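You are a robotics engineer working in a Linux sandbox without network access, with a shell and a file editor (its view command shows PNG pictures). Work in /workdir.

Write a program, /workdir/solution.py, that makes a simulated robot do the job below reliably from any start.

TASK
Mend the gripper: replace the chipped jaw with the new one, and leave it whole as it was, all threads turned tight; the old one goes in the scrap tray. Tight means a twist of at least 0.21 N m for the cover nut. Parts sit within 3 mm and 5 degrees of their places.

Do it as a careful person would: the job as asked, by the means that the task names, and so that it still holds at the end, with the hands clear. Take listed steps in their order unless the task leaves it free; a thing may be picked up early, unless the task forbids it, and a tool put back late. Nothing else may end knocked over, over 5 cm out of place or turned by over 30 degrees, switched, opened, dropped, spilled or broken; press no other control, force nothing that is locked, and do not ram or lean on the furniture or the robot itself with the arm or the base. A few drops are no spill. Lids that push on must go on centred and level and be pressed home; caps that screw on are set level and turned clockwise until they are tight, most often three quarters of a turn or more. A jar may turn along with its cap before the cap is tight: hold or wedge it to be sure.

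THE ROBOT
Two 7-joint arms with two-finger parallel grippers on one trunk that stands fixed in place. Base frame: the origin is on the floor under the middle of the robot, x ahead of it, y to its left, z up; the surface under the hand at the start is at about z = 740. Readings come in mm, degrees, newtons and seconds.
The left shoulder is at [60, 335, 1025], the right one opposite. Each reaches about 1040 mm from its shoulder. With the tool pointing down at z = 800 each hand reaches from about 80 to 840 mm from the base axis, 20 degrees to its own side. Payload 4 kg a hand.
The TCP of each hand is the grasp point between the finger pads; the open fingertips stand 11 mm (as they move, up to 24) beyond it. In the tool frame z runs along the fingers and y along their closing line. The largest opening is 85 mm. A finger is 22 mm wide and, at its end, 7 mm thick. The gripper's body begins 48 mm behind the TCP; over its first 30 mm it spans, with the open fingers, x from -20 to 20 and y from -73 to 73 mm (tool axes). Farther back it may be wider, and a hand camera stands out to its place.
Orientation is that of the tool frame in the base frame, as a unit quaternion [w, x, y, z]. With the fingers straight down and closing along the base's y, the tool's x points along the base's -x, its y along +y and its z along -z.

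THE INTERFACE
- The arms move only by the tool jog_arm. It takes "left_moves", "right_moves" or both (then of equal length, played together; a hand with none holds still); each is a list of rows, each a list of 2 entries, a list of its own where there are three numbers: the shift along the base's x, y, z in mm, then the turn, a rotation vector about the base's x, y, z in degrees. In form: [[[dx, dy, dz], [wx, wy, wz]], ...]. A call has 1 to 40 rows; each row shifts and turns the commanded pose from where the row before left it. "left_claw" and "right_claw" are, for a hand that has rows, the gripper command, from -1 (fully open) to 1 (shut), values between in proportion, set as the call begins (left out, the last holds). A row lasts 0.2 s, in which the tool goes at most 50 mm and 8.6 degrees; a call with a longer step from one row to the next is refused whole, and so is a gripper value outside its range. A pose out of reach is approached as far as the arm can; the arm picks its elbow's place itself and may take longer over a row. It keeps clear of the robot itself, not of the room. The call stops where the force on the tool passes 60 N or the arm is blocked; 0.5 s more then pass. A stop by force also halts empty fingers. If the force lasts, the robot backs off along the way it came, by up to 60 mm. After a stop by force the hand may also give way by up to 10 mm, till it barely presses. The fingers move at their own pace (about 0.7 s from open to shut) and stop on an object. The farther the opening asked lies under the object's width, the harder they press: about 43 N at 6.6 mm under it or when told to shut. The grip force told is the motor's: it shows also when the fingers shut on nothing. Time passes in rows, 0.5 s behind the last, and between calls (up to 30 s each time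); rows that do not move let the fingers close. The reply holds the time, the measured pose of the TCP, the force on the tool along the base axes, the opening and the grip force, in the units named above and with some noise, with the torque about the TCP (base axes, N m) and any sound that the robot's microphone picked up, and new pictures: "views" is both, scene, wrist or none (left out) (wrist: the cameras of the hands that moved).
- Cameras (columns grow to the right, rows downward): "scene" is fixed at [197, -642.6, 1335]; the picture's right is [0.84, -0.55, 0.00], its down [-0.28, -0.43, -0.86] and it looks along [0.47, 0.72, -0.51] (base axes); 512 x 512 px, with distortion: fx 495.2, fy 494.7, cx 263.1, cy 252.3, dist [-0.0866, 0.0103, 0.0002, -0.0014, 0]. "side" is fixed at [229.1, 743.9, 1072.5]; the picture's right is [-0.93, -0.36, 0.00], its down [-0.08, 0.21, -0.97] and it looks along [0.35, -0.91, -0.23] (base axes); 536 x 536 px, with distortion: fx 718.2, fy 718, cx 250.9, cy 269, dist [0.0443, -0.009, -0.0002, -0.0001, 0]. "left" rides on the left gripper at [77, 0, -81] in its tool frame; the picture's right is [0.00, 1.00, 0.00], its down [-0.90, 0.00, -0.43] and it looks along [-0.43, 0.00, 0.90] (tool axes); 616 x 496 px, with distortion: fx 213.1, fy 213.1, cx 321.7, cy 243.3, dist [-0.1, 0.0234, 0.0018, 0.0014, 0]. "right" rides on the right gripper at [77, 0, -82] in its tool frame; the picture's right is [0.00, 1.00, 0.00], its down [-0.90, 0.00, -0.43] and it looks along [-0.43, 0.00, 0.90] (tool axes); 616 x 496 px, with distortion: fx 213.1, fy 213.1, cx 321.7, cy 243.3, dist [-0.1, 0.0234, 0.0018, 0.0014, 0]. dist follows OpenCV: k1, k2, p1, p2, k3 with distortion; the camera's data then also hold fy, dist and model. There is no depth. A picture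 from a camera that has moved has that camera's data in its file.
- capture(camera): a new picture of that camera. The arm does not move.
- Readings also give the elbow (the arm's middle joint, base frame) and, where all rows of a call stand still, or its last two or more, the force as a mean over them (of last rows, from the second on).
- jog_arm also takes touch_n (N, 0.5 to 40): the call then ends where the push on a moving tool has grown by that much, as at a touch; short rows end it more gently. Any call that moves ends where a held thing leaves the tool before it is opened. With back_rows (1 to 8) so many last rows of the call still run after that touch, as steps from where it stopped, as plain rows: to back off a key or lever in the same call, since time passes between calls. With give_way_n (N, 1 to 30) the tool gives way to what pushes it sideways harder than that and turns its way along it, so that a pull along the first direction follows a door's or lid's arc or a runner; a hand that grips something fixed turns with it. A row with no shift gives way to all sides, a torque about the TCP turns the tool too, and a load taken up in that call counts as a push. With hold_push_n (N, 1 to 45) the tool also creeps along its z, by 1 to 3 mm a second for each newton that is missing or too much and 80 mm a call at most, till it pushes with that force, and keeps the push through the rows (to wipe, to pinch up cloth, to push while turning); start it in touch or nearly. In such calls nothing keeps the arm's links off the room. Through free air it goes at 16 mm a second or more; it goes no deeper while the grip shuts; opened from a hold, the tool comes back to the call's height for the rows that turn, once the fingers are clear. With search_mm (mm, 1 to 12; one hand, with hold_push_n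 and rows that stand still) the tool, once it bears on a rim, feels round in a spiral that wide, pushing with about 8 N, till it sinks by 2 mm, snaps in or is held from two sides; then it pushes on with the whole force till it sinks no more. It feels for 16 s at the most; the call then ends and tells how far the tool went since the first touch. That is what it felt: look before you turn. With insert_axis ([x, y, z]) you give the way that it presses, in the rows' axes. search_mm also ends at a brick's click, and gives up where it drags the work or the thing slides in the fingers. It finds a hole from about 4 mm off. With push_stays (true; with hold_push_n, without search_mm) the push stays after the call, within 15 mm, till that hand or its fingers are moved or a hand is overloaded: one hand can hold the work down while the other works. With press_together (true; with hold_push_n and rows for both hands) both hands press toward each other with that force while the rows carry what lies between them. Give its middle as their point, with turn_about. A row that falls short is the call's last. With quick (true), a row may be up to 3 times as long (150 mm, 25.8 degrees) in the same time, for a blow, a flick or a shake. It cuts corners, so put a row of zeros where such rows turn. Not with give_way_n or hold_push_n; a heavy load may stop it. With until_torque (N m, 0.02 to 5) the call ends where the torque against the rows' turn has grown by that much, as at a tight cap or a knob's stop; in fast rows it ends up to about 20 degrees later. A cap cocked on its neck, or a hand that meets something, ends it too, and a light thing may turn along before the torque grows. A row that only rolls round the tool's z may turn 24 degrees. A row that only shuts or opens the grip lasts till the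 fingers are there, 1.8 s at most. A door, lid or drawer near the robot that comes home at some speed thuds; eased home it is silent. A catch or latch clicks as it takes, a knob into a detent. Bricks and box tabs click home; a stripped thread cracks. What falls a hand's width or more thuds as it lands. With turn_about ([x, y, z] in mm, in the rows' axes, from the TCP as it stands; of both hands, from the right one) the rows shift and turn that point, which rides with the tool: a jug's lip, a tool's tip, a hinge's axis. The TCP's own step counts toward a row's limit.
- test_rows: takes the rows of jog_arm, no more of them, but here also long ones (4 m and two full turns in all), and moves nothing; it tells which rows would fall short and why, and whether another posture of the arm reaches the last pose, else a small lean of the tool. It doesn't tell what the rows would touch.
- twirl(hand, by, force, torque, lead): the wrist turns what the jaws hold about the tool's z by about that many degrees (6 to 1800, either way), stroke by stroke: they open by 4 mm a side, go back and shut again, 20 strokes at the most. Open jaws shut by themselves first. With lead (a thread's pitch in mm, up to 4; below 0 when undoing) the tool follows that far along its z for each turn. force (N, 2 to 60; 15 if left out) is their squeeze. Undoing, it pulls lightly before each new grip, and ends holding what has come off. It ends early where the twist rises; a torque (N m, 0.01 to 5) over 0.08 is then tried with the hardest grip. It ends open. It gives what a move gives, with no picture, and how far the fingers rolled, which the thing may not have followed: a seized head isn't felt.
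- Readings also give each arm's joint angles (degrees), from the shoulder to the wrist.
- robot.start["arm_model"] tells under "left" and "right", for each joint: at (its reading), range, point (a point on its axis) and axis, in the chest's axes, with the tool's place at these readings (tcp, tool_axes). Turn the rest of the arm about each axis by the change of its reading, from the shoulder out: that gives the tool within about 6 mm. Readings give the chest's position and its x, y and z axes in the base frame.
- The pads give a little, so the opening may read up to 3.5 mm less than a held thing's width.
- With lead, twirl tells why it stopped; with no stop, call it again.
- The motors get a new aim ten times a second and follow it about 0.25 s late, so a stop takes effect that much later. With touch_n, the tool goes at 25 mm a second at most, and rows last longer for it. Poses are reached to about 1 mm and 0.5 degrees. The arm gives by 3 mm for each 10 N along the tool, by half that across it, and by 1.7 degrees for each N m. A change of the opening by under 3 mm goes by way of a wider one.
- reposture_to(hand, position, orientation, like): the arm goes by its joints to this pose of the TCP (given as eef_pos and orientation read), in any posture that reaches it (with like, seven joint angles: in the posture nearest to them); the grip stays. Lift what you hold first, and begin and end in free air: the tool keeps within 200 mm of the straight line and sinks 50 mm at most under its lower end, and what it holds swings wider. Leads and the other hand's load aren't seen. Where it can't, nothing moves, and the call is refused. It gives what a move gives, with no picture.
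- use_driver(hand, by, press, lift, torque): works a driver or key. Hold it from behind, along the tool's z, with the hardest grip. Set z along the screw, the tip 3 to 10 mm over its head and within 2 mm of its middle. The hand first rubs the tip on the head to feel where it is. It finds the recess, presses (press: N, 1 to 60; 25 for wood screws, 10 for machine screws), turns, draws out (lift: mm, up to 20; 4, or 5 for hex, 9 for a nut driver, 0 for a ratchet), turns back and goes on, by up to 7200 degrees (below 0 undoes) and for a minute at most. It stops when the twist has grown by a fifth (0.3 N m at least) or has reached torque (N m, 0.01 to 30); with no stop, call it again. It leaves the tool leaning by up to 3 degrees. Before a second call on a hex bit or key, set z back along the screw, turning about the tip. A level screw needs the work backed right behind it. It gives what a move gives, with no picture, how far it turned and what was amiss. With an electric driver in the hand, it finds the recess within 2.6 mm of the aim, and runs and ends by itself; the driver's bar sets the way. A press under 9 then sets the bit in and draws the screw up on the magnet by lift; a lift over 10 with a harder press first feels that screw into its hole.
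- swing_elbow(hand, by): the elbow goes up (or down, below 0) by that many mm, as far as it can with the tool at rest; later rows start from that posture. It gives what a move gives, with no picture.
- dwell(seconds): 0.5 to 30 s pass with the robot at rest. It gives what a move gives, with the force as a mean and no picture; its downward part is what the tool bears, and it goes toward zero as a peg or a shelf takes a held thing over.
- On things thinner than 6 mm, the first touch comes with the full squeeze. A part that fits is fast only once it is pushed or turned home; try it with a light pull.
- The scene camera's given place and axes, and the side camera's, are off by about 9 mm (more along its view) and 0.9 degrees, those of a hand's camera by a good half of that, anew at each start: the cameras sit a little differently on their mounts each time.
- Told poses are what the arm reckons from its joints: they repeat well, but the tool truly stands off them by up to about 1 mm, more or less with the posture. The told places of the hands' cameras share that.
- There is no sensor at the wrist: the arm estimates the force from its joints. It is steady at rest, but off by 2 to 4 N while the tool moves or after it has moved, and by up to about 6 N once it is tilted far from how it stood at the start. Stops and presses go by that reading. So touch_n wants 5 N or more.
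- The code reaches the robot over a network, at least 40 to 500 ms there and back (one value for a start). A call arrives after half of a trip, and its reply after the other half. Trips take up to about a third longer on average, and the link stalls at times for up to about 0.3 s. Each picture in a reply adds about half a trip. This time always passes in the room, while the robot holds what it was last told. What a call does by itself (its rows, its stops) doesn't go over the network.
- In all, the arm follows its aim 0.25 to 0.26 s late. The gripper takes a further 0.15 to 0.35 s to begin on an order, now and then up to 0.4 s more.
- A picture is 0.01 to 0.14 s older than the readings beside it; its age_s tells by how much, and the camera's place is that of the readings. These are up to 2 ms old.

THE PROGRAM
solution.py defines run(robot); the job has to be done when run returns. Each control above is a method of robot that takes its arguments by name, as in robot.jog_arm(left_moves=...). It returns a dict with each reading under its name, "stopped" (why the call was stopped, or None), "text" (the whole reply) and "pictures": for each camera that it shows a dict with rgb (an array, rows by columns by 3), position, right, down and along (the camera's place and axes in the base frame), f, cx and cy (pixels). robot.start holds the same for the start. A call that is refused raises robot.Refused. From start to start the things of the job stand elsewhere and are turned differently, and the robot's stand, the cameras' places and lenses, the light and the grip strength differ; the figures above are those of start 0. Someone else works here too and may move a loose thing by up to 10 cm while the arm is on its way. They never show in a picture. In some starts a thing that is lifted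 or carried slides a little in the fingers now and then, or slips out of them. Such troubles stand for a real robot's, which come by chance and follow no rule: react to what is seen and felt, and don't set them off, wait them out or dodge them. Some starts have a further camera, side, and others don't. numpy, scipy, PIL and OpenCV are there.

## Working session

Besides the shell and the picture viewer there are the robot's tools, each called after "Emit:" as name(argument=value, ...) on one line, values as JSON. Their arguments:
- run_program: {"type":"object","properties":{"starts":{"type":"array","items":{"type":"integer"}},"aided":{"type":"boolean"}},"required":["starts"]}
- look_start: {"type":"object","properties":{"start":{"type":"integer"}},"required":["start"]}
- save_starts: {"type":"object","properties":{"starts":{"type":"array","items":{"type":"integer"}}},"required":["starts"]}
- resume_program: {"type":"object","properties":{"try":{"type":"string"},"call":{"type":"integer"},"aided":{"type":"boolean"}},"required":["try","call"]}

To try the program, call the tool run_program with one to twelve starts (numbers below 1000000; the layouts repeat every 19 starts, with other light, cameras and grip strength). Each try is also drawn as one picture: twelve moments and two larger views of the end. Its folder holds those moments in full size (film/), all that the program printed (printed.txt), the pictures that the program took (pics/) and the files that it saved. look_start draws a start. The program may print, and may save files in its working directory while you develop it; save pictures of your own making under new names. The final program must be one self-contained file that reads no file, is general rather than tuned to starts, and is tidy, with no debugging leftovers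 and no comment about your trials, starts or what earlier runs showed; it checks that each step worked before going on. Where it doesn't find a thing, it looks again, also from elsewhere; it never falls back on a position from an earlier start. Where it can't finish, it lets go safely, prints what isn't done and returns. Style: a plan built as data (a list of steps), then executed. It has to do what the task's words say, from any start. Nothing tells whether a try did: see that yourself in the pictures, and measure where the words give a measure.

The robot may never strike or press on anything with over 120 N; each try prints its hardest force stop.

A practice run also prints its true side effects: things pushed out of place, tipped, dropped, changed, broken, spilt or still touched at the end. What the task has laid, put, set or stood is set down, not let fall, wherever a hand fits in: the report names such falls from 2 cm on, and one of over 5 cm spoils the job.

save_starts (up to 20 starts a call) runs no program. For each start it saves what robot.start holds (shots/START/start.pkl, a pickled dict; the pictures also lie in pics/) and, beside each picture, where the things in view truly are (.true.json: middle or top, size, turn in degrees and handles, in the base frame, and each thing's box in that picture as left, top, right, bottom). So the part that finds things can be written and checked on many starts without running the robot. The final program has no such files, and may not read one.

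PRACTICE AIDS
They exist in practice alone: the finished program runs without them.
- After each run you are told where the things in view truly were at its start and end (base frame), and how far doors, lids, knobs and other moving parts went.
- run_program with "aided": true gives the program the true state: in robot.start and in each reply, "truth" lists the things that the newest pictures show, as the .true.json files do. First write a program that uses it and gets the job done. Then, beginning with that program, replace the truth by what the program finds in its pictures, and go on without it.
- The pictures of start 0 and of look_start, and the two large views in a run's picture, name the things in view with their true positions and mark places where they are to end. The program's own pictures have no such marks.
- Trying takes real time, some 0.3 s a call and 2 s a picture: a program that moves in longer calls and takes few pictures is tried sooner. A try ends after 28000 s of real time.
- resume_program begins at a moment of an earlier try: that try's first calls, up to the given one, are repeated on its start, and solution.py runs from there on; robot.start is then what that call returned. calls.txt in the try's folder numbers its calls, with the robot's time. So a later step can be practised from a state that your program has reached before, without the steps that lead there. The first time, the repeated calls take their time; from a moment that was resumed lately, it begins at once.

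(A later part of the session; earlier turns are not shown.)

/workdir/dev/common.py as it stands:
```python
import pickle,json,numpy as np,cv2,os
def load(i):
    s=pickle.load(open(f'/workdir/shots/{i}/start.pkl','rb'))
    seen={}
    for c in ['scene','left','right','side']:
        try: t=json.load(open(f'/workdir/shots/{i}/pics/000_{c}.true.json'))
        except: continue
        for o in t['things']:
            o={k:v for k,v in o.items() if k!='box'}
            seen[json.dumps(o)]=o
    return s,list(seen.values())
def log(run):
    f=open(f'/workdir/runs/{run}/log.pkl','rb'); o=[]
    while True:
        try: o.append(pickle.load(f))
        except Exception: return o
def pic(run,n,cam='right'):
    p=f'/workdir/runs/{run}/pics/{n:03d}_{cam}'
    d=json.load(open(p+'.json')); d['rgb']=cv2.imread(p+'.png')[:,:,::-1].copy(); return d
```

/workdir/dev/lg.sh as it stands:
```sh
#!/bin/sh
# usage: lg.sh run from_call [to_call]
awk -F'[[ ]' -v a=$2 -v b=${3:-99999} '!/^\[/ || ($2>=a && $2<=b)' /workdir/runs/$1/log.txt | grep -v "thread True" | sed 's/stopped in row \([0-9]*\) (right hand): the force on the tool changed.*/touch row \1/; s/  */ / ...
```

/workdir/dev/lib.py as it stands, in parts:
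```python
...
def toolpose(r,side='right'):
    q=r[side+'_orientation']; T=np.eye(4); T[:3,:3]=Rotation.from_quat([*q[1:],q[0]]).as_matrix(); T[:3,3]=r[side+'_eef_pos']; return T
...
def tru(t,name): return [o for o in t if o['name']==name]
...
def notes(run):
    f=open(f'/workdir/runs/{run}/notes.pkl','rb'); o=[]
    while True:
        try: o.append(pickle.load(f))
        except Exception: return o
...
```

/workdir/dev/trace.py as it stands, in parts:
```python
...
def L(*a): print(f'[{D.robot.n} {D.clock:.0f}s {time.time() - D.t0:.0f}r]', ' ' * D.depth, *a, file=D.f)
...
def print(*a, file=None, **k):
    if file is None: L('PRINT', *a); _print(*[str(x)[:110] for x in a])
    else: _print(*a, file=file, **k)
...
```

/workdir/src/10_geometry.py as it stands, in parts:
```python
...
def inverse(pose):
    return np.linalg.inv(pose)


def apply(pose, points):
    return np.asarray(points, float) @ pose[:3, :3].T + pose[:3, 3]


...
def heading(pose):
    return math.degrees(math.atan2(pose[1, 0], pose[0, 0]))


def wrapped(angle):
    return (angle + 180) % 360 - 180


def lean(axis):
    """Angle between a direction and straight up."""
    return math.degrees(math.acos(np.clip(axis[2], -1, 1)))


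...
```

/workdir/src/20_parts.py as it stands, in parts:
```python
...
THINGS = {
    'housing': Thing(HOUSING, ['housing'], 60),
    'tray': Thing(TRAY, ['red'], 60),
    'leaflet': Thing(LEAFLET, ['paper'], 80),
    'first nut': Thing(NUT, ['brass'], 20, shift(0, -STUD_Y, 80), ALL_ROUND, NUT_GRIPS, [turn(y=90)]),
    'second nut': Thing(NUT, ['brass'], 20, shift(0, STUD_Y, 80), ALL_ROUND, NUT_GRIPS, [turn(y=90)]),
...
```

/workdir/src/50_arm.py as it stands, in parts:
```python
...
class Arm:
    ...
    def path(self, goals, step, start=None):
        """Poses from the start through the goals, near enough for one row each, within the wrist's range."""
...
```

```bash
cd /workdir; dev/lg.sh 011_start4 90 260 | grep -v "likeness\|hold was" | head -70
```

```text
[93] hold now [ 1.3 -0. 31.8] h119.8 l173.5 ERR [1.5 0.1 0.9] yaw -12.1 tilt 9
[95] jog_arm ['touch_n'] [472.0, 11.5, 773.2] F [0.6, -0.9, 0.6] T [0.14, 0.1, 0.27] w 28.5 | touch row 9
[95] LOWERED first nut True [-0.1 1.2 1.9]
[101] LOCATED first nut [468.4 9.8 739.6] h-90.3 l0.0 ERR [ 0.4 -1.2 -0.4] yaw -12.3 tilt 0
[105] LOCATED second nut [633.7 -50.9 819.6] h-90.3 l0.0 ERR [-0.3 -0.9 -0.4] yaw -0.3 tilt 0
[106] WAY second nut bench grip [-0. 0. 31.6] h120.0 l180.0 29 goal [ 609.9 -190.9 739.6] h-90.3 l0.0 [(0, 3), (0, 15)]
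[115] jog_arm ['touch_n'] [634.6, -51.2, 851.3] F [-0.1, -0.1, -0.3] T [-0.02, 0.18, 0.05] w 28.9 | touch row 3
[121] jog_arm ['touch_n'] [634.6, -51.1, 852.9] F [-0.4, -1.6, -3.0] T [0.08, 0.31, 0.04] w 29.6 | touch row 3
[133] jog_arm ['touch_n'] [634.5, -51.2, 853.7] F [-0.1, -1.9, -1.5] T [-0.15, 0.12, 0.15] w 28.9 | touch row 3
[139] jog_arm ['touch_n'] [634.9, -51.5, 854.1] F [0.1, -3.9, 0.2] T [0.04, 0.22, -0.01] w 30.0 | touch row 3
[151] jog_arm ['touch_n'] [634.1, -50.6, 856.4] F [0.2, -0.4, -3.0] T [0.01, 0.19, 0.14] w 29.6 | touch row 3
[163] jog_arm ['touch_n'] [633.9, -50.8, 856.7] F [-0.1, -1.1, -3.1] T [0.08, 0.09, 0.15] w 28.9 | touch row 3
[169] thread False 4.7 [0.5, -1.3, -0.9] 30.0
[171] hold now [ 0.5 -0.2 31.4] h120.0 l178.6 ERR [-0.6 -0.6 0.1] yaw -26.5 tilt 1
[172] jog_arm [] [634.2, -51.0, 905.7] F [0.8, -0.2, -0.1] T [-0.02, 0.15, 0.09] w 0.0 | None thud []
[172] PRINT Setback: the second nut slipped out of the fingers.
[173] jog_arm [] [634.1, -51.4, 905.3] F [0.5, 0.0, 0.8] T [-0.06, 0.13, 0.14] w 0.0 | the held thing left the tool; the commanded pose is now the measured one []
[177] SEARCH second nut [633.7 -50.5 856.9]
[189] LOCATED second nut [741.4 116.7 754.5] h-17.9 l90.1 ERR [-0.2 -1.2 0.5] yaw 90.1 tilt 90
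[190] WAY second nut bench grip [-11.7 0. 26.7] h180.0 l135.0 29 goal [529.9 89.1 739.6] h42.1 l0.0 [(45, -53), (45, -180)]
[196] hold now [10.4 0.1 27.2] h-180.0 l136.2 ERR [ 0.6 -1. -0.8] yaw -84.8 tilt 90
[199] jog_arm ['touch_n'] [521.2, 81.9, 780.1] F [0.8, -1.3, 0.7] T [0.05, 0.1, 0.43] w 0.0 | the held thing left the tool; the commanded pose is now the measured one []
[199] PRINT Setback: the arm stopped on its way (the held thing left the tool; the commanded pose is now the measured one).
[204] SEARCH second nut [529.6 89.9 833.1]
[216] LOCATED second nut [480.7 36.7 760.3] h-115.2 l177.8 ERR [-0.2 0.1 0.3] yaw 111.8 tilt 180
[217] WAY second nut open grip [ -0.6 0. -10.8] h-175.2 l2.2 29 goal [489.8 88.7 760.2] h-110.4 l177.8 [(0, 19), (0, 20)]
[223] hold now [ 1.4 -0.1 10. ] h175.2 l6.2 ERR [ 0.4 -1.1 1.4] yaw 111.9 tilt 180
[226] hold now [ 1.4 -0.6 11.8] h175.1 l7.3 ERR [ 0.1 -2.1 -0.5] yaw 112.5 tilt 171
[228] jog_arm ['touch_n'] [488.9, 85.8, 772.6] F [0.8, 0.2, 0.6] T [-0.06, 0.07, 0.22] w 28.5 | touch row 9
[228] LOWERED second nut True [-0. 0.3 1. ]
[234] LOCATED second nut [489.8 87.3 760.6] h-122.0 l177.8 ERR [-0. -0.3 0.6] yaw 101.0 tilt 180
[235] WAY second nut open grip [ -0.6 -0.1 -10.8] h163.0 l2.2 29 goal [529.7 128.7 760.2] h-123.9 l177.8 [(0, 31), (0, 28)]
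[241] hold now [ 0.5 -0.2 15.1] h-163.1 l1.5 ERR [0.8 0.2 0.6] yaw 93.8 tilt 180
[245] hold now [ 1.5 -0.3 14.3] h-163.0 l6.5 ERR [ 0.9 -0.7 2.2] yaw 93.1 tilt 175
[247] jog_arm ['touch_n'] [528.7, 125.7, 777.4] F [1.7, -0.8, 0.3] T [0.12, 0.17, 0.08] w 17.0 | touch row 9
[247] LOWERED second nut True [-0.3 0.6 3.3]
[253] LOCATED second nut [529.1 129.5 760.9] h-102.4 l178.0 
[254] WAY second nut open grip [ -0.6 0.1 -10.8] h-117.3 l2.0 29 goal [489.8 88.8 760.1] h-114.7 l178.0 [(0, -30), (0, -42)]
[260] hold now [ 0.1 0.2 11. ] h117.4 l1.8 ERR [ 0.4 -1.2 1. ] yaw 112.6 tilt 180
```

```bash
cd /workdir && dev/lg.sh 011_start6 180 420 | grep -v "hold was" | head -90
```

```text
[181] jog_arm ['touch_n'] [685.6, -50.9, 851.8] F [-0.9, -3.4, 0.6] T [0.09, 0.1, 0.1] w 28.5 | touch row 3
[193] jog_arm ['touch_n'] [685.1, -50.4, 853.8] F [-1.3, -2.4, 0.9] T [0.06, -0.16, -0.12] w 29.3 | touch row 3
[205] jog_arm ['touch_n'] [685.1, -50.8, 854.7] F [-1.6, -2.9, -1.6] T [0.12, -0.05, 0.18] w 30.0 | touch row 3
[217] jog_arm ['touch_n'] [684.2, -50.1, 856.3] F [-0.6, -0.6, -3.0] T [0.17, 0.0, 0.07] w 29.6 | touch row 3
[229] jog_arm ['touch_n'] [685.0, -50.6, 857.0] F [-0.9, -1.0, -0.2] T [0.0, -0.05, 0.16] w 28.9 | touch row 3
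[235] thread False 5.3 [0.5, -1.5, -0.2] 30.0
[237] hold now [-0.4 0.1 34.2] h120.0 l177.9 ERR [ 1.7 -0.4 -1.7] yaw -27.5 tilt 0
[241] hold now [-1.3 0.1 34.2] h119.8 l172.7 ERR [-0.9 -1.2 -2.1] yaw -23.7 tilt 1
[243] jog_arm ['touch_n'] [658.7, -191.3, 773.0] F [1.0, -1.2, 1.3] T [0.18, 0.2, 0.3] w 29.6 | touch row 9
[243] LOWERED second nut True [ 0.3 -0.2 -1. ]
[249] likeness 0.77 [55, 56] [ 663. -188.9 738.9] h-90.0 l1.0
[249] LOCATED second nut [ 663.1 -188.8 739.9] h-90.1 l0.0 ERR [ 1.1 0.2 -0.1] yaw -23.1 tilt 0
[253] likeness 0.67 [57, 58] [641. -49.6 811.5] h-90.2 l0.3
[253] LOCATED cover [640.9 -49.6 811.9] h-90.2 l0.0 ERR [ 0.9 0.4 -0.1] yaw -0.2 tilt 0
[254] WAY cover bench grip [-0. 0. 33.6] h150.0 l180.0 28 goal [441.1 -89.7 739.9] h-90.2 l0.0 [(0, 34), (0, 27)]
[256] likeness 0.62 [59] [640.5 -50. 811.9] h-90.1 l0.0
[260] hold now [-0.7 -0. 37.8] h149.9 l176.8 ERR [ 0.5 0.5 -4.2] yaw 6.8 tilt 2
[264] hold now [-0.2 0.1 34.2] h150.7 l178.8 ERR [ 0.6 1.1 -1.1] yaw 6.0 tilt 5
[266] jog_arm ['touch_n'] [441.5, -90.1, 773.7] F [1.4, -1.1, 0.3] T [0.23, 0.01, 0.21] w 25.8 | touch row 9
[266] LOWERED cover True [ 0.8 0. -0.4]
[272] likeness 0.63 [62, 63] [441.7 -89.6 739.3] h-96.6 l0.1
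[272] LOCATED cover [441.7 -89.6 739.9] h-96.6 l0.0 ERR [ 0.7 0.4 -0.1] yaw 0.4 tilt 0
[276] likeness 0.33 [64, 65] [641.2 -49.8 773.4] h-90.0 l0.1
[276] SEARCH wedge [641.1 -49.7 801.9]
[282] likeness 0.66 [66, 67, 68] [641. -49.5 773.7] h90.4 l0.4
[282] LOCATED wedge [641.1 -49.6 773.9] h90.4 l0.0 ERR [ 1.1 0.4 -0.1] yaw 179.4 tilt 0
[283] WAY wedge bench grip [ 0. -0. 65.2] h-30.0 l180.0 14 goal [541.1 90.3 739.9] h90.4 l0.0 [(0, 34), (0, 19)]
[285] likeness 0.63 [69] [641. -49.3 773.9] h90.3 l0.0
[289] hold now [-1.8 0.3 63.6] h-29.9 l176.1 ERR [1.3 0.2 2.8] yaw 179.6 tilt 0
[291] jog_arm [] [539.4, 88.4, 948.5] F [1.4, -1.2, 1.6] T [0.19, 0.0, 0.09] w 0.0 | None thud []
[291] PRINT Setback: the wedge slipped out of the fingers.
[292] jog_arm [] [539.4, 87.7, 947.9] F [0.9, -2.5, 1.3] T [0.39, 0.16, 0.12] w 0.0 | the held thing left the tool; the commanded pose is now the measured one []
[296] likeness 0.02 [71, 72] [639.1 -49.9 774.9] h91.1 l1.1
[296] SEARCH wedge [640.5 -49.7 912.8]
[308] likeness 0.14 [76, 77, 78] [820.2 -98. 824.8] h-110.2 l50.3
[314] likeness 0.02 [79, 80, 81] [524.3 184.3 785.3] h168.0 l74.2
[320] likeness 0.15 [82, 83, 84] [794.7 104.3 880.8] h-110.1 l56.8
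[332] likeness 0.60 [88, 89, 90] [552.2 240.1 749.2] h89.0 l85.4
[332] LOCATED wedge [552.2 240.1 749.2] h89.0 l85.4 ERR [ 1.3 0.7 -0.6] yaw 180.0 tilt 90
[333] WAY wedge bench grip [ -0. -12.2 67.4] h-90.0 l145.0 14 goal [541.1 170.3 739.9] h29.0 l0.0 [(50, -53), (35, -106)]
[335] likeness 0.57 [91] [552.5 240.3 749.5] h88.9 l87.9
[339] hold now [29.3 -0.1 61.4] h-89.7 l143.5 ERR [ 1.8 0.2 -1.5] yaw -179.5 tilt 90
[343] hold now [28.7 -0.6 60.5] h-89.5 l143.7 ERR [ 1.2 1. -0.4] yaw -179.2 tilt 0
[345] jog_arm ['touch_n'] [547.0, 159.6, 805.3] F [1.1, 1.4, 2.9] T [-0.28, -0.05, 0.24] w 14.1 | touch row 8
[345] LOWERED wedge True [ 0.5 1.2 -0.3]
[351] likeness 0.68 [94, 95] [541.8 170.4 739.3] h28.9 l0.3
[351] LOCATED wedge [541.8 170.2 739.9] h28.9 l0.0 ERR [ 0.8 0.2 -0.1] yaw 179.9 tilt 0
[355] likeness 0.46 [96, 97] [663. 252.6 738.1] h-90.0 l0.8
[355] LOCATED tray [663.3 252.6 739.9] h-90.0 l0.0 ERR [3.3 2.6 0.4] yaw -0.0 tilt 0
[359] likeness 0.49 [98, 99] [641.9 -85.5 790.8] h-89.7 l0.8
[359] LOCATED chipped jaw [641.6 -85.1 791.9] h-89.6 l0.0 ERR [ 1.6 -0.1 -0. ] yaw 0.4 tilt 0
[360] WAY chipped jaw tray grip [16.7 0. 58. ] h180.0 l155.0 20 goal [663.3 228.6 743.9] h-119.6 l0.0 [(25, 69), (25, 18)]
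[362] likeness 0.55 [100] [641.3 -85. 791.9] h-89.9 l0.0
[366] hold now [-17.9 0.3 58. ] h-180.0 l142.0 ERR [ 1.7 -2.5 26.5] yaw -0.7 tilt 1
[369] jog_arm ['touch_n'] [653.1, 209.1, 831.1] F [-0.1, 0.0, 3.3] T [-0.2, 0.25, 0.29] w 20.1 | touch row 28
[369] PRINT Setback: the arm stopped on its way (touch row 28
[371] hold now [-21.7 0.3 64.4] h-179.9 l143.4 ERR [-2.5 -7.6 19. ] yaw 0.2 tilt 13
[374] jog_arm ['touch_n'] [641.9, -103.9, 915.6] F [0.4, 2.0, 0.0] T [-0.18, -0.09, 0.13] w 20.1 | touch row 8
[375] jog_arm ['touch_n'] [641.4, -103.9, 913.4] F [0.2, 0.6, 1.9] T [-0.22, 0.05, 0.2] w 20.1 | touch row 4
[381] likeness 0.46 [103, 104] [663. 252.5 738.2] h-90.1 l0.9
[381] LOCATED tray [663.2 252.6 739.9] h-90.1 l0.0 ERR [3.2 2.6 0.4] yaw -0.1 tilt 0
[385] likeness 0.02 [105, 106] [638.8 -85.3 791.4] h-90.1 l4.0
[385] SEARCH chipped jaw [641. -83.8 919.9]
[391] likeness 0.33 [107, 108, 109] [641.2 -84.2 791.9] h90.1 l0.3
[391] LOCATED chipped jaw [641.1 -84.3 791.9] h90.1 l0.0 ERR [ 1.1 -62.3 -0. ] yaw -179.9 tilt 0
[392] WAY chipped jaw tray grip [11. 10.3 60.7] h-90.0 l145.0 22 goal [663.2 252.6 743.9] h120.1 l0.0 [(35, -25), (35, -15)]
[394] likeness 0.27 [110] [640.2 -84. 791.9] h89.9 l0.0
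[398] hold now [-25.6 10.8 56.1] h-90.1 l146.2 ERR [ -0.1 -61.3 35. ] yaw 179.8 tilt 0
[402] hold now [-26.1 10.7 55.8] h-89.9 l145.4 ERR [ 22.8 275.1 -35.3] yaw -150.0 tilt 0
[402] likeness 0.36 [112] [661.8 250.5 739.9] h-89.6 l0.0
[402] realign tray [661.8 250.5 739.9] h-89.6 l0.0
[404] jog_arm ['touch_n'] [647.6, 255.1, 804.6] F [-0.2, -1.1, 0.9] T [0.18, -0.03, 0.32] w 22.0 | touch row 8
[404] LOWERED chipped jaw True [-0.1 0.5 -0.1]
[410] likeness 0.43 [113, 114] [661.7 250.8 741. ] h-90.2 l0.6
[410] LOCATED tray [661.5 250.7 739.9] h-90.2 l0.0 ERR [1.5 0.7 0.4] yaw -0.2 tilt 0
[414] likeness 0.39 [115, 116] [661.9 251.4 744.2] h120.4 l0.5
[414] SEARCH chipped jaw [661.8 251. 780.9]
[420] likeness 0.42 [117, 118, 119] [662.1 251.4 743.9] h120.3 l0.3
[420] LOCATED chipped jaw [662.1 251.2 743.9] h120.3 l0.0 ERR [ 22.1 273.2 -48.1] yaw -149.7 tilt 0
```

```bash
cd /workdir; for s in 0 3 13 2 4 6 9 10 11 14 15 16; do echo "== $s  $(tail -1 runs/011_start$s/log.txt | cut -c1-22)"; dev/lg.sh 011_start$s 0 700| grep -B3 "PRINT Setback" | grep -v "likeness\|hold was\|^--" | cut -c1-150 | grep -v "good jaw"; done | head -90
```

```text
== 0  [530 1162s 1273r]  PRI
[211] WAY wedge bench grip [-0. 0. 65.2] h150.0 l180.0 14 goal [ 469.8 -219.7 739.8] h-89.4 l0.0 [(0, 37), (0, 45)]
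[216] jog_arm ['touch_n'] [589.5, -99.6, 880.2] F [1.2, -0.4, 2.3] T [-0.02, 0.15, 0.03] w 0.0 | the held thing left the tool; the commanded pose is n
[216] PRINT Setback: the arm stopped on its way (the held thing left the tool; the commanded pose is now the measured one).
[326] WAY cover seat grip [-0. 0. 33.6] h150.0 l180.0 28 goal [589.9 -99.5 811.8] h-90.1 l0.0 [(0, 23), (0, 36)]
[332] PRINT Setback: the cover slipped out of the fingers.
[448] hold now [-1. -0.4 29.2] h119.9 l174.3 ERR [1.4 1. 2.4] yaw -48.6 tilt 0
[448] LOWERED first nut False [1.1 0.4 2.6]
[449] jog_arm ['touch_n'] [546.8, -99.8, 857.6] F [0.0, 1.1, -1.0] T [-0.2, -0.04, 0.16] w 28.5 | touch row 4
[449] PRINT Setback: the arm stopped on its way (touch row 4
== 3  [528 1209s 1368r]  PRI
[326] LOCATED cover [ 428.8 -229.1 739.6] h-95.9 l0.0 ERR [-1.2 -0.1 -0.4] yaw 0.1 tilt 0
[327] WAY cover seat grip [-0. 0. 33.6] h150.0 l180.0 28 goal [589.1 -49.6 811.6] h-89.9 l0.0 [(0, 38), (0, 32)]
[329] PRINT Setback: the cover is no longer where it was.
== 13  [498 1177s 1231r]  PRI
== 2  [559 1304s 1451r]  PRI
[87] jog_arm ['touch_n'] [545.1, -99.2, 856.9] F [-2.3, 3.0, 0.4] T [-0.16, 0.03, 0.07] w 29.5 | touch row 3
[99] thread False 4.3 [-1.1, 1.2, 1.1] 29.5
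[101] PRINT Setback: the first nut slipped out of the fingers.
[223] hold now [ 0.7 -0.2 32.1] h150.2 l177.1 ERR [-1.9 -1.5 2. ] yaw 6.6 tilt 4
[226] jog_arm ['touch_n'] [389.2, -159.3, 867.7] F [-0.5, 0.0, 1.7] T [-0.09, -0.11, 0.04] w 0.0 | the held thing left the tool; the commanded pose is
[226] PRINT Setback: the arm stopped on its way (the held thing left the tool; the commanded pose is now the measured one).
[404] hold now [ 0.4 0. 30.7] h120.0 l177.5 ERR [0.7 0.4 0.3] yaw -48.1 tilt 0
[405] jog_arm [] [609.7, -241.9, 880.8] F [-1.5, -0.9, 2.7] T [0.04, -0.13, 0.0] w 0.0 | the held thing left the tool; the commanded pose is now the m
[405] PRINT Setback: the arm stopped on its way (the held thing left the tool; the commanded pose is now the measured one).
== 4  [431 1015s 1010r]  PRI
[171] hold now [ 0.5 -0.2 31.4] h120.0 l178.6 ERR [-0.6 -0.6 0.1] yaw -26.5 tilt 1
[172] jog_arm [] [634.2, -51.0, 905.7] F [0.8, -0.2, -0.1] T [-0.02, 0.15, 0.09] w 0.0 | None thud []
[172] PRINT Setback: the second nut slipped out of the fingers.
[196] hold now [10.4 0.1 27.2] h-180.0 l136.2 ERR [ 0.6 -1. -0.8] yaw -84.8 tilt 90
[199] jog_arm ['touch_n'] [521.2, 81.9, 780.1] F [0.8, -1.3, 0.7] T [0.05, 0.1, 0.43] w 0.0 | the held thing left the tool; the commanded pose is now 
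[199] PRINT Setback: the arm stopped on its way (the held thing left the tool; the commanded pose is now the measured one).
== 6  [2109 6170s 5256r]  PR
[289] hold now [-1.8 0.3 63.6] h-29.9 l176.1 ERR [1.3 0.2 2.8] yaw 179.6 tilt 0
[291] jog_arm [] [539.4, 88.4, 948.5] F [1.4, -1.2, 1.6] T [0.19, 0.0, 0.09] w 0.0 | None thud []
[291] PRINT Setback: the wedge slipped out of the fingers.
[366] hold now [-17.9 0.3 58. ] h-180.0 l142.0 ERR [ 1.7 -2.5 26.5] yaw -0.7 tilt 1
[369] jog_arm ['touch_n'] [653.1, 209.1, 831.1] F [-0.1, 0.0, 3.3] T [-0.2, 0.25, 0.29] w 20.1 | touch row 28
[369] PRINT Setback: the arm stopped on its way (touch row 28
== 9  [507 1192s 1278r]  PRI
[333] hold now [-0.1 -0.3 33.5] h150.3 l179.8 ERR [0.3 2.2 0.9] yaw 0.6 tilt 0
[334] jog_arm [] [391.3, -107.1, 883.3] F [-1.4, -0.4, -0.7] T [0.06, -0.24, -0.16] w 0.0 | the held thing left the tool; the commanded pose is now th
[334] PRINT Setback: the arm stopped on its way (the held thing left the tool; the commanded pose is now the measured one).
== 10  [494 1150s 1261r]  PRI
== 11  [516 1196s 1355r]  PRI
== 14  [523 1150s 1228r]  PRI
[316] hold now [ 0.3 -0. 65.2] h150.0 l179.5 ERR [-0.4 0.2 -0.1] yaw -0.2 tilt 1
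[317] jog_arm [] [489.9, -60.2, 900.1] F [1.0, 2.0, -0.5] T [-0.31, 0.08, -0.21] w 0.0 | the held thing left the tool; the commanded pose is now the m
[317] PRINT Setback: the arm stopped on its way (the held thing left the tool; the commanded pose is now the measured one).
== 15  [628 1568s 1617r]  PRI
[427] hold now [ 0.3 0. 32.3] h120.0 l178.5 ERR [ 0.4 -0.2 -0.2] yaw -25.6 tilt 0
[428] jog_arm [] [521.6, 11.4, 873.0] F [-1.7, -0.8, 1.6] T [0.38, -0.3, 0.01] w 0.0 | the held thing left the tool; the commanded pose is now the mea
[428] PRINT Setback: the arm stopped on its way (the held thing left the tool; the commanded pose is now the measured one).
[446] jog_arm ['touch_n'] [596.5, -50.3, 857.7] F [-0.6, 0.1, 0.0] T [0.21, -0.04, 0.09] w 28.3 | touch row 9
[446] LOWERED first nut True [-0.2 -0.3 0.5]
[489] jog_arm [] [609.5, -63.3, 854.0] F [-2.4, 2.3, 4.5] T [-0.05, 0.06, -0.13] w 39.7 | the arm was blocked (hand on something outside); the command
[491] PRINT Setback: the fingers did not get hold of the first nut.
== 16  [593 1376s 1492r]  PRI
[244] hold now [-6.2 -0.3 68.8] h179.8 l161.0 ERR [-1.1 1.5 2.5] yaw 0.3 tilt 0
[246] jog_arm [] [588.5, 211.7, 953.8] F [1.9, 0.8, 1.7] T [-0.01, 0.35, 0.15] w 0.0 | the held thing left the tool; the commanded pose is now the mea
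[246] PRINT Setback: the arm stopped on its way (the held thing left the tool; the commanded pose is now the measured one).
[414] hold now [ 0.1 0.2 33.1] h150.3 l179.6 ERR [-0.2 -1. 0.5] yaw -0.3 tilt 0
[415] jog_arm [] [350.3, -70.4, 868.0] F [-0.4, 0.0, -1.8] T [0.19, 0.04, 0.09] w 0.0 | the held thing left the tool; the commanded pose is now the me
[415] PRINT Setback: the arm stopped on its way (the held thing left the tool; the commanded pose is now the measured one).
```

```bash
cd /workdir && cat > dev/holds.py <<'E'
import sys,re; sys.path.insert(0,'/workdir/dev')
from lib import *
TN = {'first nut': 'cover nut', 'second nut': 'cover nut', 'cover': 'gripper cover', 'wedge': 'drive wedge', 'good jaw': 'gripper jaw', 'new jaw': 'new jaw', 'chipped jaw': 'chipped jaw', 'tray': 'scrap tray'}
def terr(n,T):
    m=apply(T,THINGS[n['name']].shape.middle); c=tru(n['views'][-1]['truth'],TN[n['name']])
    if not c: return None
    o=min(c,key=lambda o:np.linalg.norm(m-o['centre'])); return np.r_[m-o['centre'],lean(T[:3,2])-o['tilt'],(heading(T)-o['yaw']+90)%180-90,o['tilt']]
if __name__=='__main__':
    import collections
    R=collections.defaultdict(list)
    for d in sorted(glob.glob(f'/workdir/runs/{sys.argv[1]}_*')):
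        run=os.path.basename(d)
        for n in notes(run):
            if n['kind'] in('hold','locate') and n['n']<700:
                e=terr(n,n['pose'])
                if e is not None: R[n['kind'],TN[n['name']]].append((run[9:],n['n'],e))
    for k in sorted(R):
        E=np.array([e for _,_,e in R[k]]); print(k,len(E),'median abs',np.median(abs(E),0)[:5],'90%',np.percentile(abs(E),90,0)[:5])
        bad=[(r,n,e[:4].round(1).tolist()) for r,n,e in R[k] if np.hypot(*e[:2])>2.5+2*('tray' in k[1]) or abs(e[2])>3.5 or abs(e[3])>5]
        print('    bad',len(bad),bad[:9])
E
python dev/holds.py 011
```

```text
('hold', 'chipped jaw') 25 median abs [0.52 0.66 1.15 0.87 0.23] 90% [ 2.33  5.92 23.51 11.87  0.7 ]
    bad 7 [('16', 304, [-2.4, -3.4, -2.4, 15.8]), ('16', 308, [-2.2, -3.0, -1.1, 26.8]), ('6', 366, [1.7, -2.5, 26.5, 12.2]), ('6', 371, [-2.5, -7.6, 19.0, -11.3]), ('6', 398, [-0.1, -61.3, 35.0, 1.1]), ('6', 402, [22.8, 275.1, -35.3, 0.8]), ('9', 248, [-0.5, -0.2, 3.1, 7.8])]
('hold', 'cover nut') 119 median abs [ 0.63  0.58  0.82  2.41 37.34] 90% [ 1.39  1.21  2.21  5.37 64.25]
    bad 18 [('10', 101, [2.7, -2.0, -4.4, 0.8]), ('10', 105, [-2.8, -1.6, -3.6, 3.6]), ('11', 113, [1.3, -1.3, -2.3, 5.8]), ('11', 117, [-0.7, -0.3, -2.1, -5.8]), ('14', 89, [1.8, -2.1, -3.6, 7.0]), ('14', 93, [-2.0, -1.3, -2.7, -5.7]), ('14', 171, [0.4, -1.1, -1.3, 5.9]), ('3', 93, [-1.3, -0.3, -0.4, 9.3]), ('3', 175, [-1.7, -0.6, -1.1, 5.1])]
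('hold', 'drive wedge') 46 median abs [0.37 0.29 0.73 0.58 0.41] 90% [1.03 0.99 1.38 1.25 0.86]
    bad 0 []
('hold', 'gripper cover') 47 median abs [0.38 0.4  0.58 0.43 0.68] 90% [1.07 1.12 1.9  2.8  6.26]
    bad 1 [('6', 260, [0.5, 0.5, -4.2, 1.3])]
('hold', 'new jaw') 24 median abs [0.44 0.38 0.65 0.71 0.21] 90% [0.95 1.01 1.76 1.44 0.65]
    bad 1 [('9', 287, [0.6, 1.7, -1.8, 5.2])]
('locate', 'chipped jaw') 24 median abs [0.36 0.5  0.57 0.   0.55] 90% [1.55 2.59 1.7  0.   1.13]
    bad 3 [('16', 297, [-2.3, -2.9, 0.5, 9.1]), ('6', 391, [1.1, -62.3, -0.0, 0.0]), ('6', 420, [22.1, 273.2, -48.1, 0.0])]
('locate', 'cover nut') 101 median abs [ 0.32  0.36  0.42  0.   19.09] 90% [ 0.96  0.95  0.81  0.   49.11]
    bad 0 []
('locate', 'drive wedge') 45 median abs [0.57 0.33 0.42 0.   0.44] 90% [1.13 1.2  0.64 0.   0.85]
    bad 0 []
('locate', 'gripper cover') 46 median abs [0.37 0.29 0.42 0.   0.32] 90% [0.96 1.26 0.72 0.   0.82]
    bad 0 []
('locate', 'gripper jaw') 10 median abs [0.34 0.23 0.42 0.   0.24] 90% [0.75 0.72 0.65 0.   0.66]
    bad 0 []
('locate', 'new jaw') 23 median abs [0.62 0.45 0.42 0.   0.31] 90% [1.26 0.84 0.64 0.   1.02]
    bad 1 [('9', 295, [1.1, -3.3, 0.8, 0.0])]
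('locate', 'scrap tray') 24 median abs [0.56 0.33 0.27 0.   0.24] 90% [1.8  1.58 2.86 1.68 0.47]
    bad 0 []
```

```bash
cd /workdir && cat > dev/slides.py <<'E'
import sys,re; sys.path.insert(0,'/workdir/dev')
from holds import *
for d in sorted(glob.glob(f'/workdir/runs/{sys.argv[1]}_*')):
    run=os.path.basename(d); L=log(run); N=notes(run); out=[]
    for i,n in enumerate(N):
        if n['kind']=='locate': last=n; ref=None
        if n['kind']=='hold' and n['n']<700:
            def near(truth,p): 
                c=tru(truth,TN[n['name']]); return min(c,key=lambda o:np.linalg.norm(p-o['centre'])) if c else None
            o=near(n['views'][0]['truth'],n['pose'][:3,3])
            if ref is None:
                # tool at the grip: the call before the lift
                T0=toolpose(L[n['n']-2][4]); o0=near(last['views'][-1]['truth'],last['pose'][:3,3])
                if o0 is None: continue
                ref=apply(inverse(T0),o0['centre']); y0=o0['yaw']-heading(T0); t0=o0['tilt']
            if o is None: continue
            T=n['views'][0]['tool']; e=apply(inverse(T),o['centre'])-ref
            out.append(f"{n['n']}{n['name'][:2]}({e[0]:.0f},{e[1]:.0f},{e[2]:.0f}|{wrapped(o['yaw']-heading(T)-y0):.0f},{o['tilt']-t0}/{lean(-T[:3,2])-lean(-T0[:3,2]):.0f})".replace('-0,','0,').replace('-0|','0|'))
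    print(run[9:],' '.join(out))
E
python dev/slides.py 011
```

```text
0 89fi(0,0,-13|168,3/0) 93fi(0,0,-13|168,3/5) 171se(3,1,-12|154,0/0) 175se(4,1,-13|154,0/-0) 194co(0,-1,0|-7,3/0) 198co(0,0,0|-7,3/0) 228we(0,0,1|0,0/0) 232we(0,0,1|0,0/1) 255ch(0,1,0|0,0/-0) 259ch(0,0,0|0,1/0) 282ne(0,0,0|-1,0/0) 286ne(0,0,0|0,1/-0) 309we(0,-2,0|0,1/0) 313we(-1,-1,0|0,0/0) 344co(1,0,0|-6,0/-0) 348co(0,0,0|-6,3/2) 369se(0,-1,0|0,0/0) 373se(0,-1,-1|0,1/1) 440fi(0,0,0|-1,0/-0) 444fi(0,-1,0|-1,0/0) 448fi(-1,-1,0|-8,0/3) 469fi(-1,0,-9|102,0/0) 473fi(-1,0,-9|102,0/0)
10 101fi(6,2,-13|137,1/0) 105fi(6,3,-13|137,1/1) 183se(2,2,-13|145,1/-0) 187se(2,1,-13|145,1/0) 206co(0,0,0|0,0/-0) 210co(-1,0,1|0,0/0) 229we(-1,0,0|0,0/0) 233we(0,0,0|0,0/0) 256ch(0,0,0|0,0/0) 260ch(0,0,0|-1,1/1) 283ne(0,0,0|0,0/0) 287ne(1,-1,0|0,0/-0) 310we(0,0,0|0,0/0) 314we(0,0,0|0,0/0) 333co(0,-1,0|0,0/0) 337co(0,-1,-1|-1,0/0) 356se(0,-1,0|1,0/0) 360se(0,-1,0|1,5/4) 427fi(0,-1,0|0,0/0) 431fi(1,-1,0|0,3/3)
11 113fi(4,0,-12|142,3/0) 117fi(3,0,-13|142,6/9) 195se(0,0,-12|146,1/-0) 199se(-1,0,-12|146,0/1) 218co(0,-1,0|0,1/-0) 222co(0,0,1|0,0/0) 247we(0,0,0|0,0/0) 251we(0,0,0|0,0/0) 274ch(0,0,0|0,0/-0) 278ch(-1,0,0|0,0/-0) 301ne(0,1,-1|-1,0/0) 305ne(1,1,-1|-1,1/0) 328we(-1,-1,0|0,1/-0) 332we(1,-1,0|1,1/-0) 351co(0,0,0|-1,0/0) 355co(0,0,0|-1,0/0) 374se(0,0,0|0,0/0) 378se(-1,0,0|-1,3/3) 450fi(0,-1,0|0,0/0) 454fi(0,-1,-1|0,1/1)
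13 89fi(-5,0,-13|143,1/0) 93fi(-5,0,-12|142,4/4) 171se(-2,0,-13|136,0/0) 175se(-2,0,-14|136,2/2) 194co(0,0,0|0,0/-0) 198co(1,-1,-1|0,0/0) 217we(0,0,0|0,0/0) 221we(0,1,0|0,1/1) 250ch(0,0,0|0,0/0) 254ch(0,0,0|0,1/2) 283ne(0,1,0|1,0/-0) 287ne(0,0,0|0,1/1) 310we(0,1,0|0,1/-0) 314we(0,1,-1|0,1/0) 333co(0,1,0|-1,0/0) 337co(0,1,0|-1,0/0) 356se(-1,1,0|0,0/0) 360se(-1,1,-1|0,2/2) 432fi(0,1,0|0,0/0) 436fi(-1,1,0|0,1/1)
14 89fi(5,2,-13|141,2/0) 93fi(5,1,-13|140,7/7) 171se(2,1,-12|140,0/0) 175se(2,1,-12|140,6/6) 194co(-1,0,0|0,1/0) 198co(-1,0,0|0,0/1) 217we(1,0,1|0,1/-0) 221we(0,-1,0|0,0/0) 250ch(0,0,0|0,0/-0) 254ch(0,0,0|-1,1/1) 289ne(0,0,-1|-1,0/0) 293ne(-1,0,0|-1,2/1) 316we(1,-1,1|0,1/0) 329we(0,0,0|0,0/-0) 333we(0,0,0|-1,1/0) 358co(0,0,0|0,0/0) 362co(0,0,-1|1,0/0) 381se(0,-2,0|1,0/0) 385se(1,-1,0|1,2/2) 457fi(0,0,0|1,0/-0) 461fi(0,0,1|0,1/1)
15 89fi(0,2,-12|139,1/-0) 93fi(1,1,-13|138,4/3) 171se(1,0,-13|147,0/-0) 175se(0,0,-12|148,5/5) 194co(0,-1,0|-1,0/-0) 198co(0,0,0|-6,0/0) 223we(0,0,0|0,0/0) 227we(0,0,0|0,1/1) 250ch(0,0,1|0,0/0) 254ch(-1,0,1|0,1/1) 277ne(-1,1,0|0,0/0) 281ne(-1,0,0|0,1/1) 304we(0,0,0|0,1/0) 308we(0,-1,-1|1,1/1) 327co(0,0,0|0,0/0) 331co(0,0,-1|0,0/0) 351se(1,-1,0|0,0/-0) 355se(1,0,-1|0,1/1) 427fi(1,-1,0|0,0/0) 440fi(0,-1,0|-1,0/0) 444fi(0,-1,0|-1,1/1) 562fi(0,2,-12|130,1/0) 566fi(-1,2,-13|130,3/4)
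16 89fi(1,0,-13|136,4/0) 93fi(2,-1,-14|136,3/-0) 171se(0,0,-13|131,3/0) 175se(1,-1,-13|130,5/2) 194co(-1,0,0|0,0/-0) 198co(-1,0,0|0,0/-0) 217we(0,0,0|0,0/0) 221we(0,1,0|0,2/1) 244ch(-4,0,12|0,0/0) 304ch(1,1,0|-1,0/-0) 308ch(1,0,0|-2,-18/18) 343ne(0,0,0|0,0/-0) 347ne(-1,0,0|0,2/1) 362ne(0,0,0|0,0/-0) 366ne(0,0,0|0,1/1) 389we(0,1,1|0,0/0) 393we(0,1,0|-1,1/0) 397we(1,1,0|-1,0/0) 414co(0,0,1|0,0/0) 427co(-1,0,0|0,0/-0) 431co(-1,0,0|-1,0/-0) 450se(-1,1,0|-1,0/0) 454se(-1,1,0|-1,1/1) 527fi(0,0,0|-1,0/0) 531fi(-1,0,-1|-1,4/3)
2 118fi(-1,-1,-4|2,0/-0) 122fi(-1,-1,-4|2,4/4) 200se(0,-1,-12|156,1/0) 204se(-1,0,-13|156,4/3) 223co(0,0,1|-7,4/0) 248we(-1,0,0|1,0/-0) 252we(0,0,0|1,0/0) 281ch(0,1,0|0,0/0) 285ch(1,1,0|1,1/1) 314ne(-1,0,-1|0,0/-0) 318ne(0,0,0|0,0/-0) 341we(0,-1,0|0,0/0) 345we(-1,-1,0|-1,0/-0) 349we(1,0,0|0,2/1) 372co(0,-1,0|-7,0/-0) 376co(0,-1,0|-7,1/1) 381co(0,0,0|-8,10/6) 383co(0,0,0|-8,9/5) 404se(0,0,0|0,0/-0) 417se(0,0,0|0,0/0) 421se(1,0,0|0,2/2) 493fi(0,0,1|0,0/0) 497fi(1,0,0|0,4/4)
3 89fi(5,0,-12|141,3/0) 93fi(5,0,-13|141,3/0) 171se(3,1,-12|135,0/0) 175se(4,0,-13|135,2/2) 194co(1,0,0|-7,2/0) 198co(0,0,0|-6,2/0) 217we(0,0,0|0,0/-0) 221we(0,-1,0|0,0/0) 250ch(-1,0,0|1,0/-0) 254ch(0,0,0|1,0/0) 283ne(0,-1,0|1,0/0) 287ne(0,-2,0|1,2/1) 310we(0,0,0|0,0/0) 314we(-1,0,0|0,0/-0) 353co(0,0,1|-7,0/0) 357co(0,1,0|-6,2/2) 362co(1,1,0|-8,11/7) 364co(0,1,0|-8,11/7) 386se(1,-1,0|-1,0/0) 390se(0,0,0|-1,1/0) 462fi(0,-1,0|0,1/-0) 466fi(0,0,0|0,6/6)
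4 89fi(-1,-1,-12|128,1/-0) 93fi(-2,-2,-11|128,9/7) 171se(0,0,-12|138,1/0) 196se(0,1,1|0,0/0) 223se(0,-1,0|0,0/0) 226se(1,-1,0|-1,-9/7) 241se(1,0,-1|7,0/0) 245se(2,-1,0|8,-5/2) 278se(0,0,1|5,0/-0) 281se(0,0,0|5,-6/5) 314se(0,0,0|0,0/0) 317se(0,0,0|0,-5/4) 332se(-1,0,0|3,0/0) 335se(0,-1,0|3,-2/2) 369se(0,0,0|0,0/0) 372se(-1,-1,0|-1,-3/2) 387se(0,1,0|-6,0/-0) 391se(0,0,-1|-6,-2/2) 424se(0,-2,0|0,0/-0) 427se(0,-1,0|0,-1/-1)
6 155fi(-2,1,-13|139,2/-0) 159fi(-2,2,-13|138,3/2) 237se(2,2,-12|137,0/0) 241se(2,2,-12|133,1/1) 260co(0,0,0|-7,2/0) 264co(0,0,-1|-7,5/3) 289we(0,0,0|0,0/-0) 339we(0,-1,0|-1,0/-0) 343we(-1,0,1|-1,-90/-16) 366ch(-11,-1,27|1,1/-0) 371ch(-12,0,28|0,13/13) 398ch(-20,1,29|0,0/0) 402ch(-111,289,-116|-30,0/-1) 431ne(0,-1,0|0,0/0) 435ne(-1,-2,-1|1,0/0)
9 89fi(2,1,-12|143,0/0) 93fi(0,3,-12|143,5/5) 171se(0,0,-13|129,1/0) 175se(0,3,-13|129,5/5) 194co(0,0,0|0,0/0) 198co(-1,0,0|0,0/0) 217we(0,0,0|0,0/-0) 221we(1,0,5|-1,0/0) 244ch(0,0,0|0,0/-0) 248ch(-1,1,3|1,3/1) 283ne(-1,-1,0|0,0/0) 287ne(2,0,0|0,1/1) 310we(0,0,0|0,0/-0) 314we(1,-1,0|0,0/0) 333co(0,0,0|0,0/0) 346co(1,-1,0|-1,0/0) 350co(1,-1,0|0,1/0) 369se(0,-1,0|0,0/0) 373se(0,0,0|0,0/0) 445fi(0,0,0|1,1/0) 449fi(0,0,0|1,4/4)
```

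```bash
cd /workdir && sed -n 1,60p runs/011_start10/calls.txt | cut -c1-110; grep -v "thread\|jog_arm" runs/011_start10/log.txt | cut -c1-70 | head -50
```

```text
1 2.8 s jog_arm
2 5.5 s jog_arm
3 5.6 s capture
4 7.6 s jog_arm
5 7.7 s capture
6 9.7 s jog_arm
7 9.9 s capture
8 15.8 s jog_arm
9 15.9 s capture
10 18.1 s jog_arm
11 18.2 s capture
12 22.0 s jog_arm
13 22.2 s capture
14 26.5 s jog_arm
15 26.7 s capture
16 29.0 s jog_arm
17 29.1 s capture
18 32.9 s jog_arm
19 33.0 s capture
20 54.5 s jog_arm
21 54.7 s capture
22 59.3 s jog_arm
23 59.4 s capture
24 64.0 s jog_arm
25 64.1 s capture
26 67.5 s jog_arm
27 67.8 s capture
28 72.4 s jog_arm
29 72.5 s capture
30 77.1 s jog_arm
31 77.3 s capture
32 84.6 s jog_arm
33 84.8 s capture
34 90.9 s jog_arm
35 91.1 s capture
36 92.1 s test_rows
37 96.5 s jog_arm
38 96.7 s capture
39 99.5 s jog_arm
40 100.4 s jog_arm
41 102.6 s jog_arm
42 103.6 s jog_arm
43 104.9 s jog_arm
44 108.7 s jog_arm
45 110.1 s jog_arm
46 111.4 s jog_arm
47 115.4 s jog_arm
48 116.5 s jog_arm
49 117.7 s jog_arm
50 121.6 s jog_arm
51 123.1 s jog_arm
52 124.3 s jog_arm
53 128.1 s jog_arm
54 129.2 s jog_arm
55 130.6 s jog_arm
56 134.4 s jog_arm
57 136.1 s jog_arm
58 137.5 s jog_arm
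59 141.3 s jog_arm
60 142.3 s jog_arm
[7 10s 16r]   likeness 0.41 [1, 2, 3] [594.6 -98.9 739.6] h-89.6 l0.0
[19 33s 46r]   likeness 0.60 [4, 5, 6, 7, 8, 9] [ 590.2 -100.1  739.9]
[19 33s 52r]   likeness 0.28 [1, 2, 3] [859.8 -57.3 739.4] h-169.1 l0.
[19 33s 55r]   likeness 0.43 [1, 2, 3] [862.2 -56.6 741. ] h-173.8 l0.
[19 33s 59r]   likeness 0.42 [1, 2, 3] [611.6 200.1 740.1] h-90.6 l0.0
[19 33s 64r]   likeness 0.04 [1, 2, 3] [ 854.2 -267.1  740.1] h1.5 l0.
[19 33s 67r]   likeness 0.07 [1, 2, 3] [ 831.5 -471.6  739.3] h159.7 l
[19 33s 70r]   likeness 0.01 [1, 2, 3] [824.1 150.6 739.5] h-168.1 l0.
[19 33s 70r]   SEARCH new jaw [ 589.7 -100.1  784.4]
[31 77s 127r]    likeness 0.70 [13, 14, 15] [ 595.2 -343.3  739.5] h86
[31 77s 127r]  mount [-2.4 -6.3 -0.3] h0.0 l0.5 {'housing': '[ 590.2 -
[35 91s 140r]   likeness 0.68 [16, 17] [546.3 -99.9 819.5] h-90.2 l0.1
[35 91s 140r]  LOCATED first nut [546.3 -99.9 819.9] h-90.4 l0.0 ERR [
[36 91s 141r]  WAY first nut bench grip [-0.   0.  31.6] h120.0 l180.0
[38 96s 146r]  likeness 0.56 [18] [546.3 -99.7 819.9] h-90.4 l0.0
[101 230s 287r]  hold was [ 0.   0.  31.6] h120.0 l180.0 ERR [ 2.7 -1.
[101 230s 287r]  hold now [-0.2 -0.1 35.9] h120.0 l178.6 ERR [ 2.7 -2.
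[105 240s 297r]  hold was [-0.2 -0.1 35.9] h120.0 l178.6 ERR [-2.9 -1.
[105 240s 297r]  hold now [-0.9 -0.  35.3] h119.9 l174.2 ERR [-2.8 -1.
[107 244s 301r]  LOWERED first nut True [-0.2 -0.3 -2.9]
[113 257s 311r]   likeness 0.78 [21, 22] [473.  -38.5 738.7] h-90.5 l0
[113 257s 311r]  LOCATED first nut [473.1 -38.5 739.9] h-90.4 l0.0 ERR
[117 266s 321r]   likeness 0.69 [23, 24] [ 634.2 -100.   819.6] h-90.8
[117 266s 321r]  LOCATED second nut [634.2 -99.9 819.9] h-90.4 l0.0 ER
[118 266s 321r]  WAY second nut bench grip [-0.   0.  31.6] h120.0 l18
[120 272s 326r]  likeness 0.63 [25] [ 634.5 -100.1  819.9] h-90.4 l0.0
[183 409s 478r]  hold was [ 0.   0.  31.6] h120.0 l180.0 ERR [ 1.  -0.
[183 409s 478r]  hold now [ 0.3  0.1 34.1] h120.0 l179.1 ERR [ 1.  -0.
[187 421s 492r]  hold was [ 0.3  0.1 34.1] h120.0 l179.1 ERR [-0.9 -1.
[187 421s 492r]  hold now [-0.8  0.  34.1] h119.9 l174.9 ERR [-1.  -1.
[189 425s 497r]  LOWERED second nut True [ 0.7  0.3 -1.8]
[195 438s 507r]   likeness 0.76 [28, 29] [ 472.1 -158.9  739. ] h-90.6
[195 438s 507r]  LOCATED second nut [ 472.1 -158.9  739.9] h-90.4 l0.0
[199 447s 516r]   likeness 0.66 [30, 31] [589.7 -99.5 811.7] h-90.6 l0
[199 447s 516r]  LOCATED cover [589.6 -99.5 811.9] h-90.6 l0.0 ERR [-0
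[200 447s 516r]  WAY cover bench grip [-0.   0.  33.6] h150.0 l180.0 2
[202 452s 520r]  likeness 0.61 [32] [589.5 -99.3 811.9] h-90.5 l0.0
[206 460s 529r]  hold was [ 0.  -0.  33.6] h150.0 l180.0 ERR [ 0.2 -0.
[206 460s 529r]  hold now [ 0.2  0.1 33.4] h150.2 l179.7 ERR [ 0.3 -0.
[210 470s 541r]  hold was [ 0.2  0.1 33.4] h150.2 l179.7 ERR [0.1 0.5 
[210 470s 542r]  hold now [ 0.4  0.2 33.3] h150.3 l179.7 ERR [0.3 0.6 
[212 474s 545r]  LOWERED cover True [-0.   0.3  0.7]
[218 487s 555r]   likeness 0.64 [35, 36] [ 350.  -100.1  739.7] h-90.4
[218 487s 555r]  LOCATED cover [ 350.  -100.1  739.9] h-90.4 l0.0 ERR 
[222 496s 564r]   likeness 0.52 [37, 38] [ 589.9 -100.7  773.8] h-90.5
[222 496s 564r]  LOCATED wedge [ 590.  -100.3  773.9] h-90.5 l0.0 ERR 
[223 496s 565r]  WAY wedge bench grip [-0.   0.  65.2] h150.0 l180.0 1
[225 501s 569r]  likeness 0.55 [39] [590.2 -99.5 773.9] h-90.6 l0.0
[229 509s 576r]  hold was [ 0.  -0.  65.2] h150.0 l180.0 ERR [0.7 0.9 
[229 509s 577r]  hold now [ 0.1  0.  65.2] h150.1 l179.8 ERR [0.7 1.  
```

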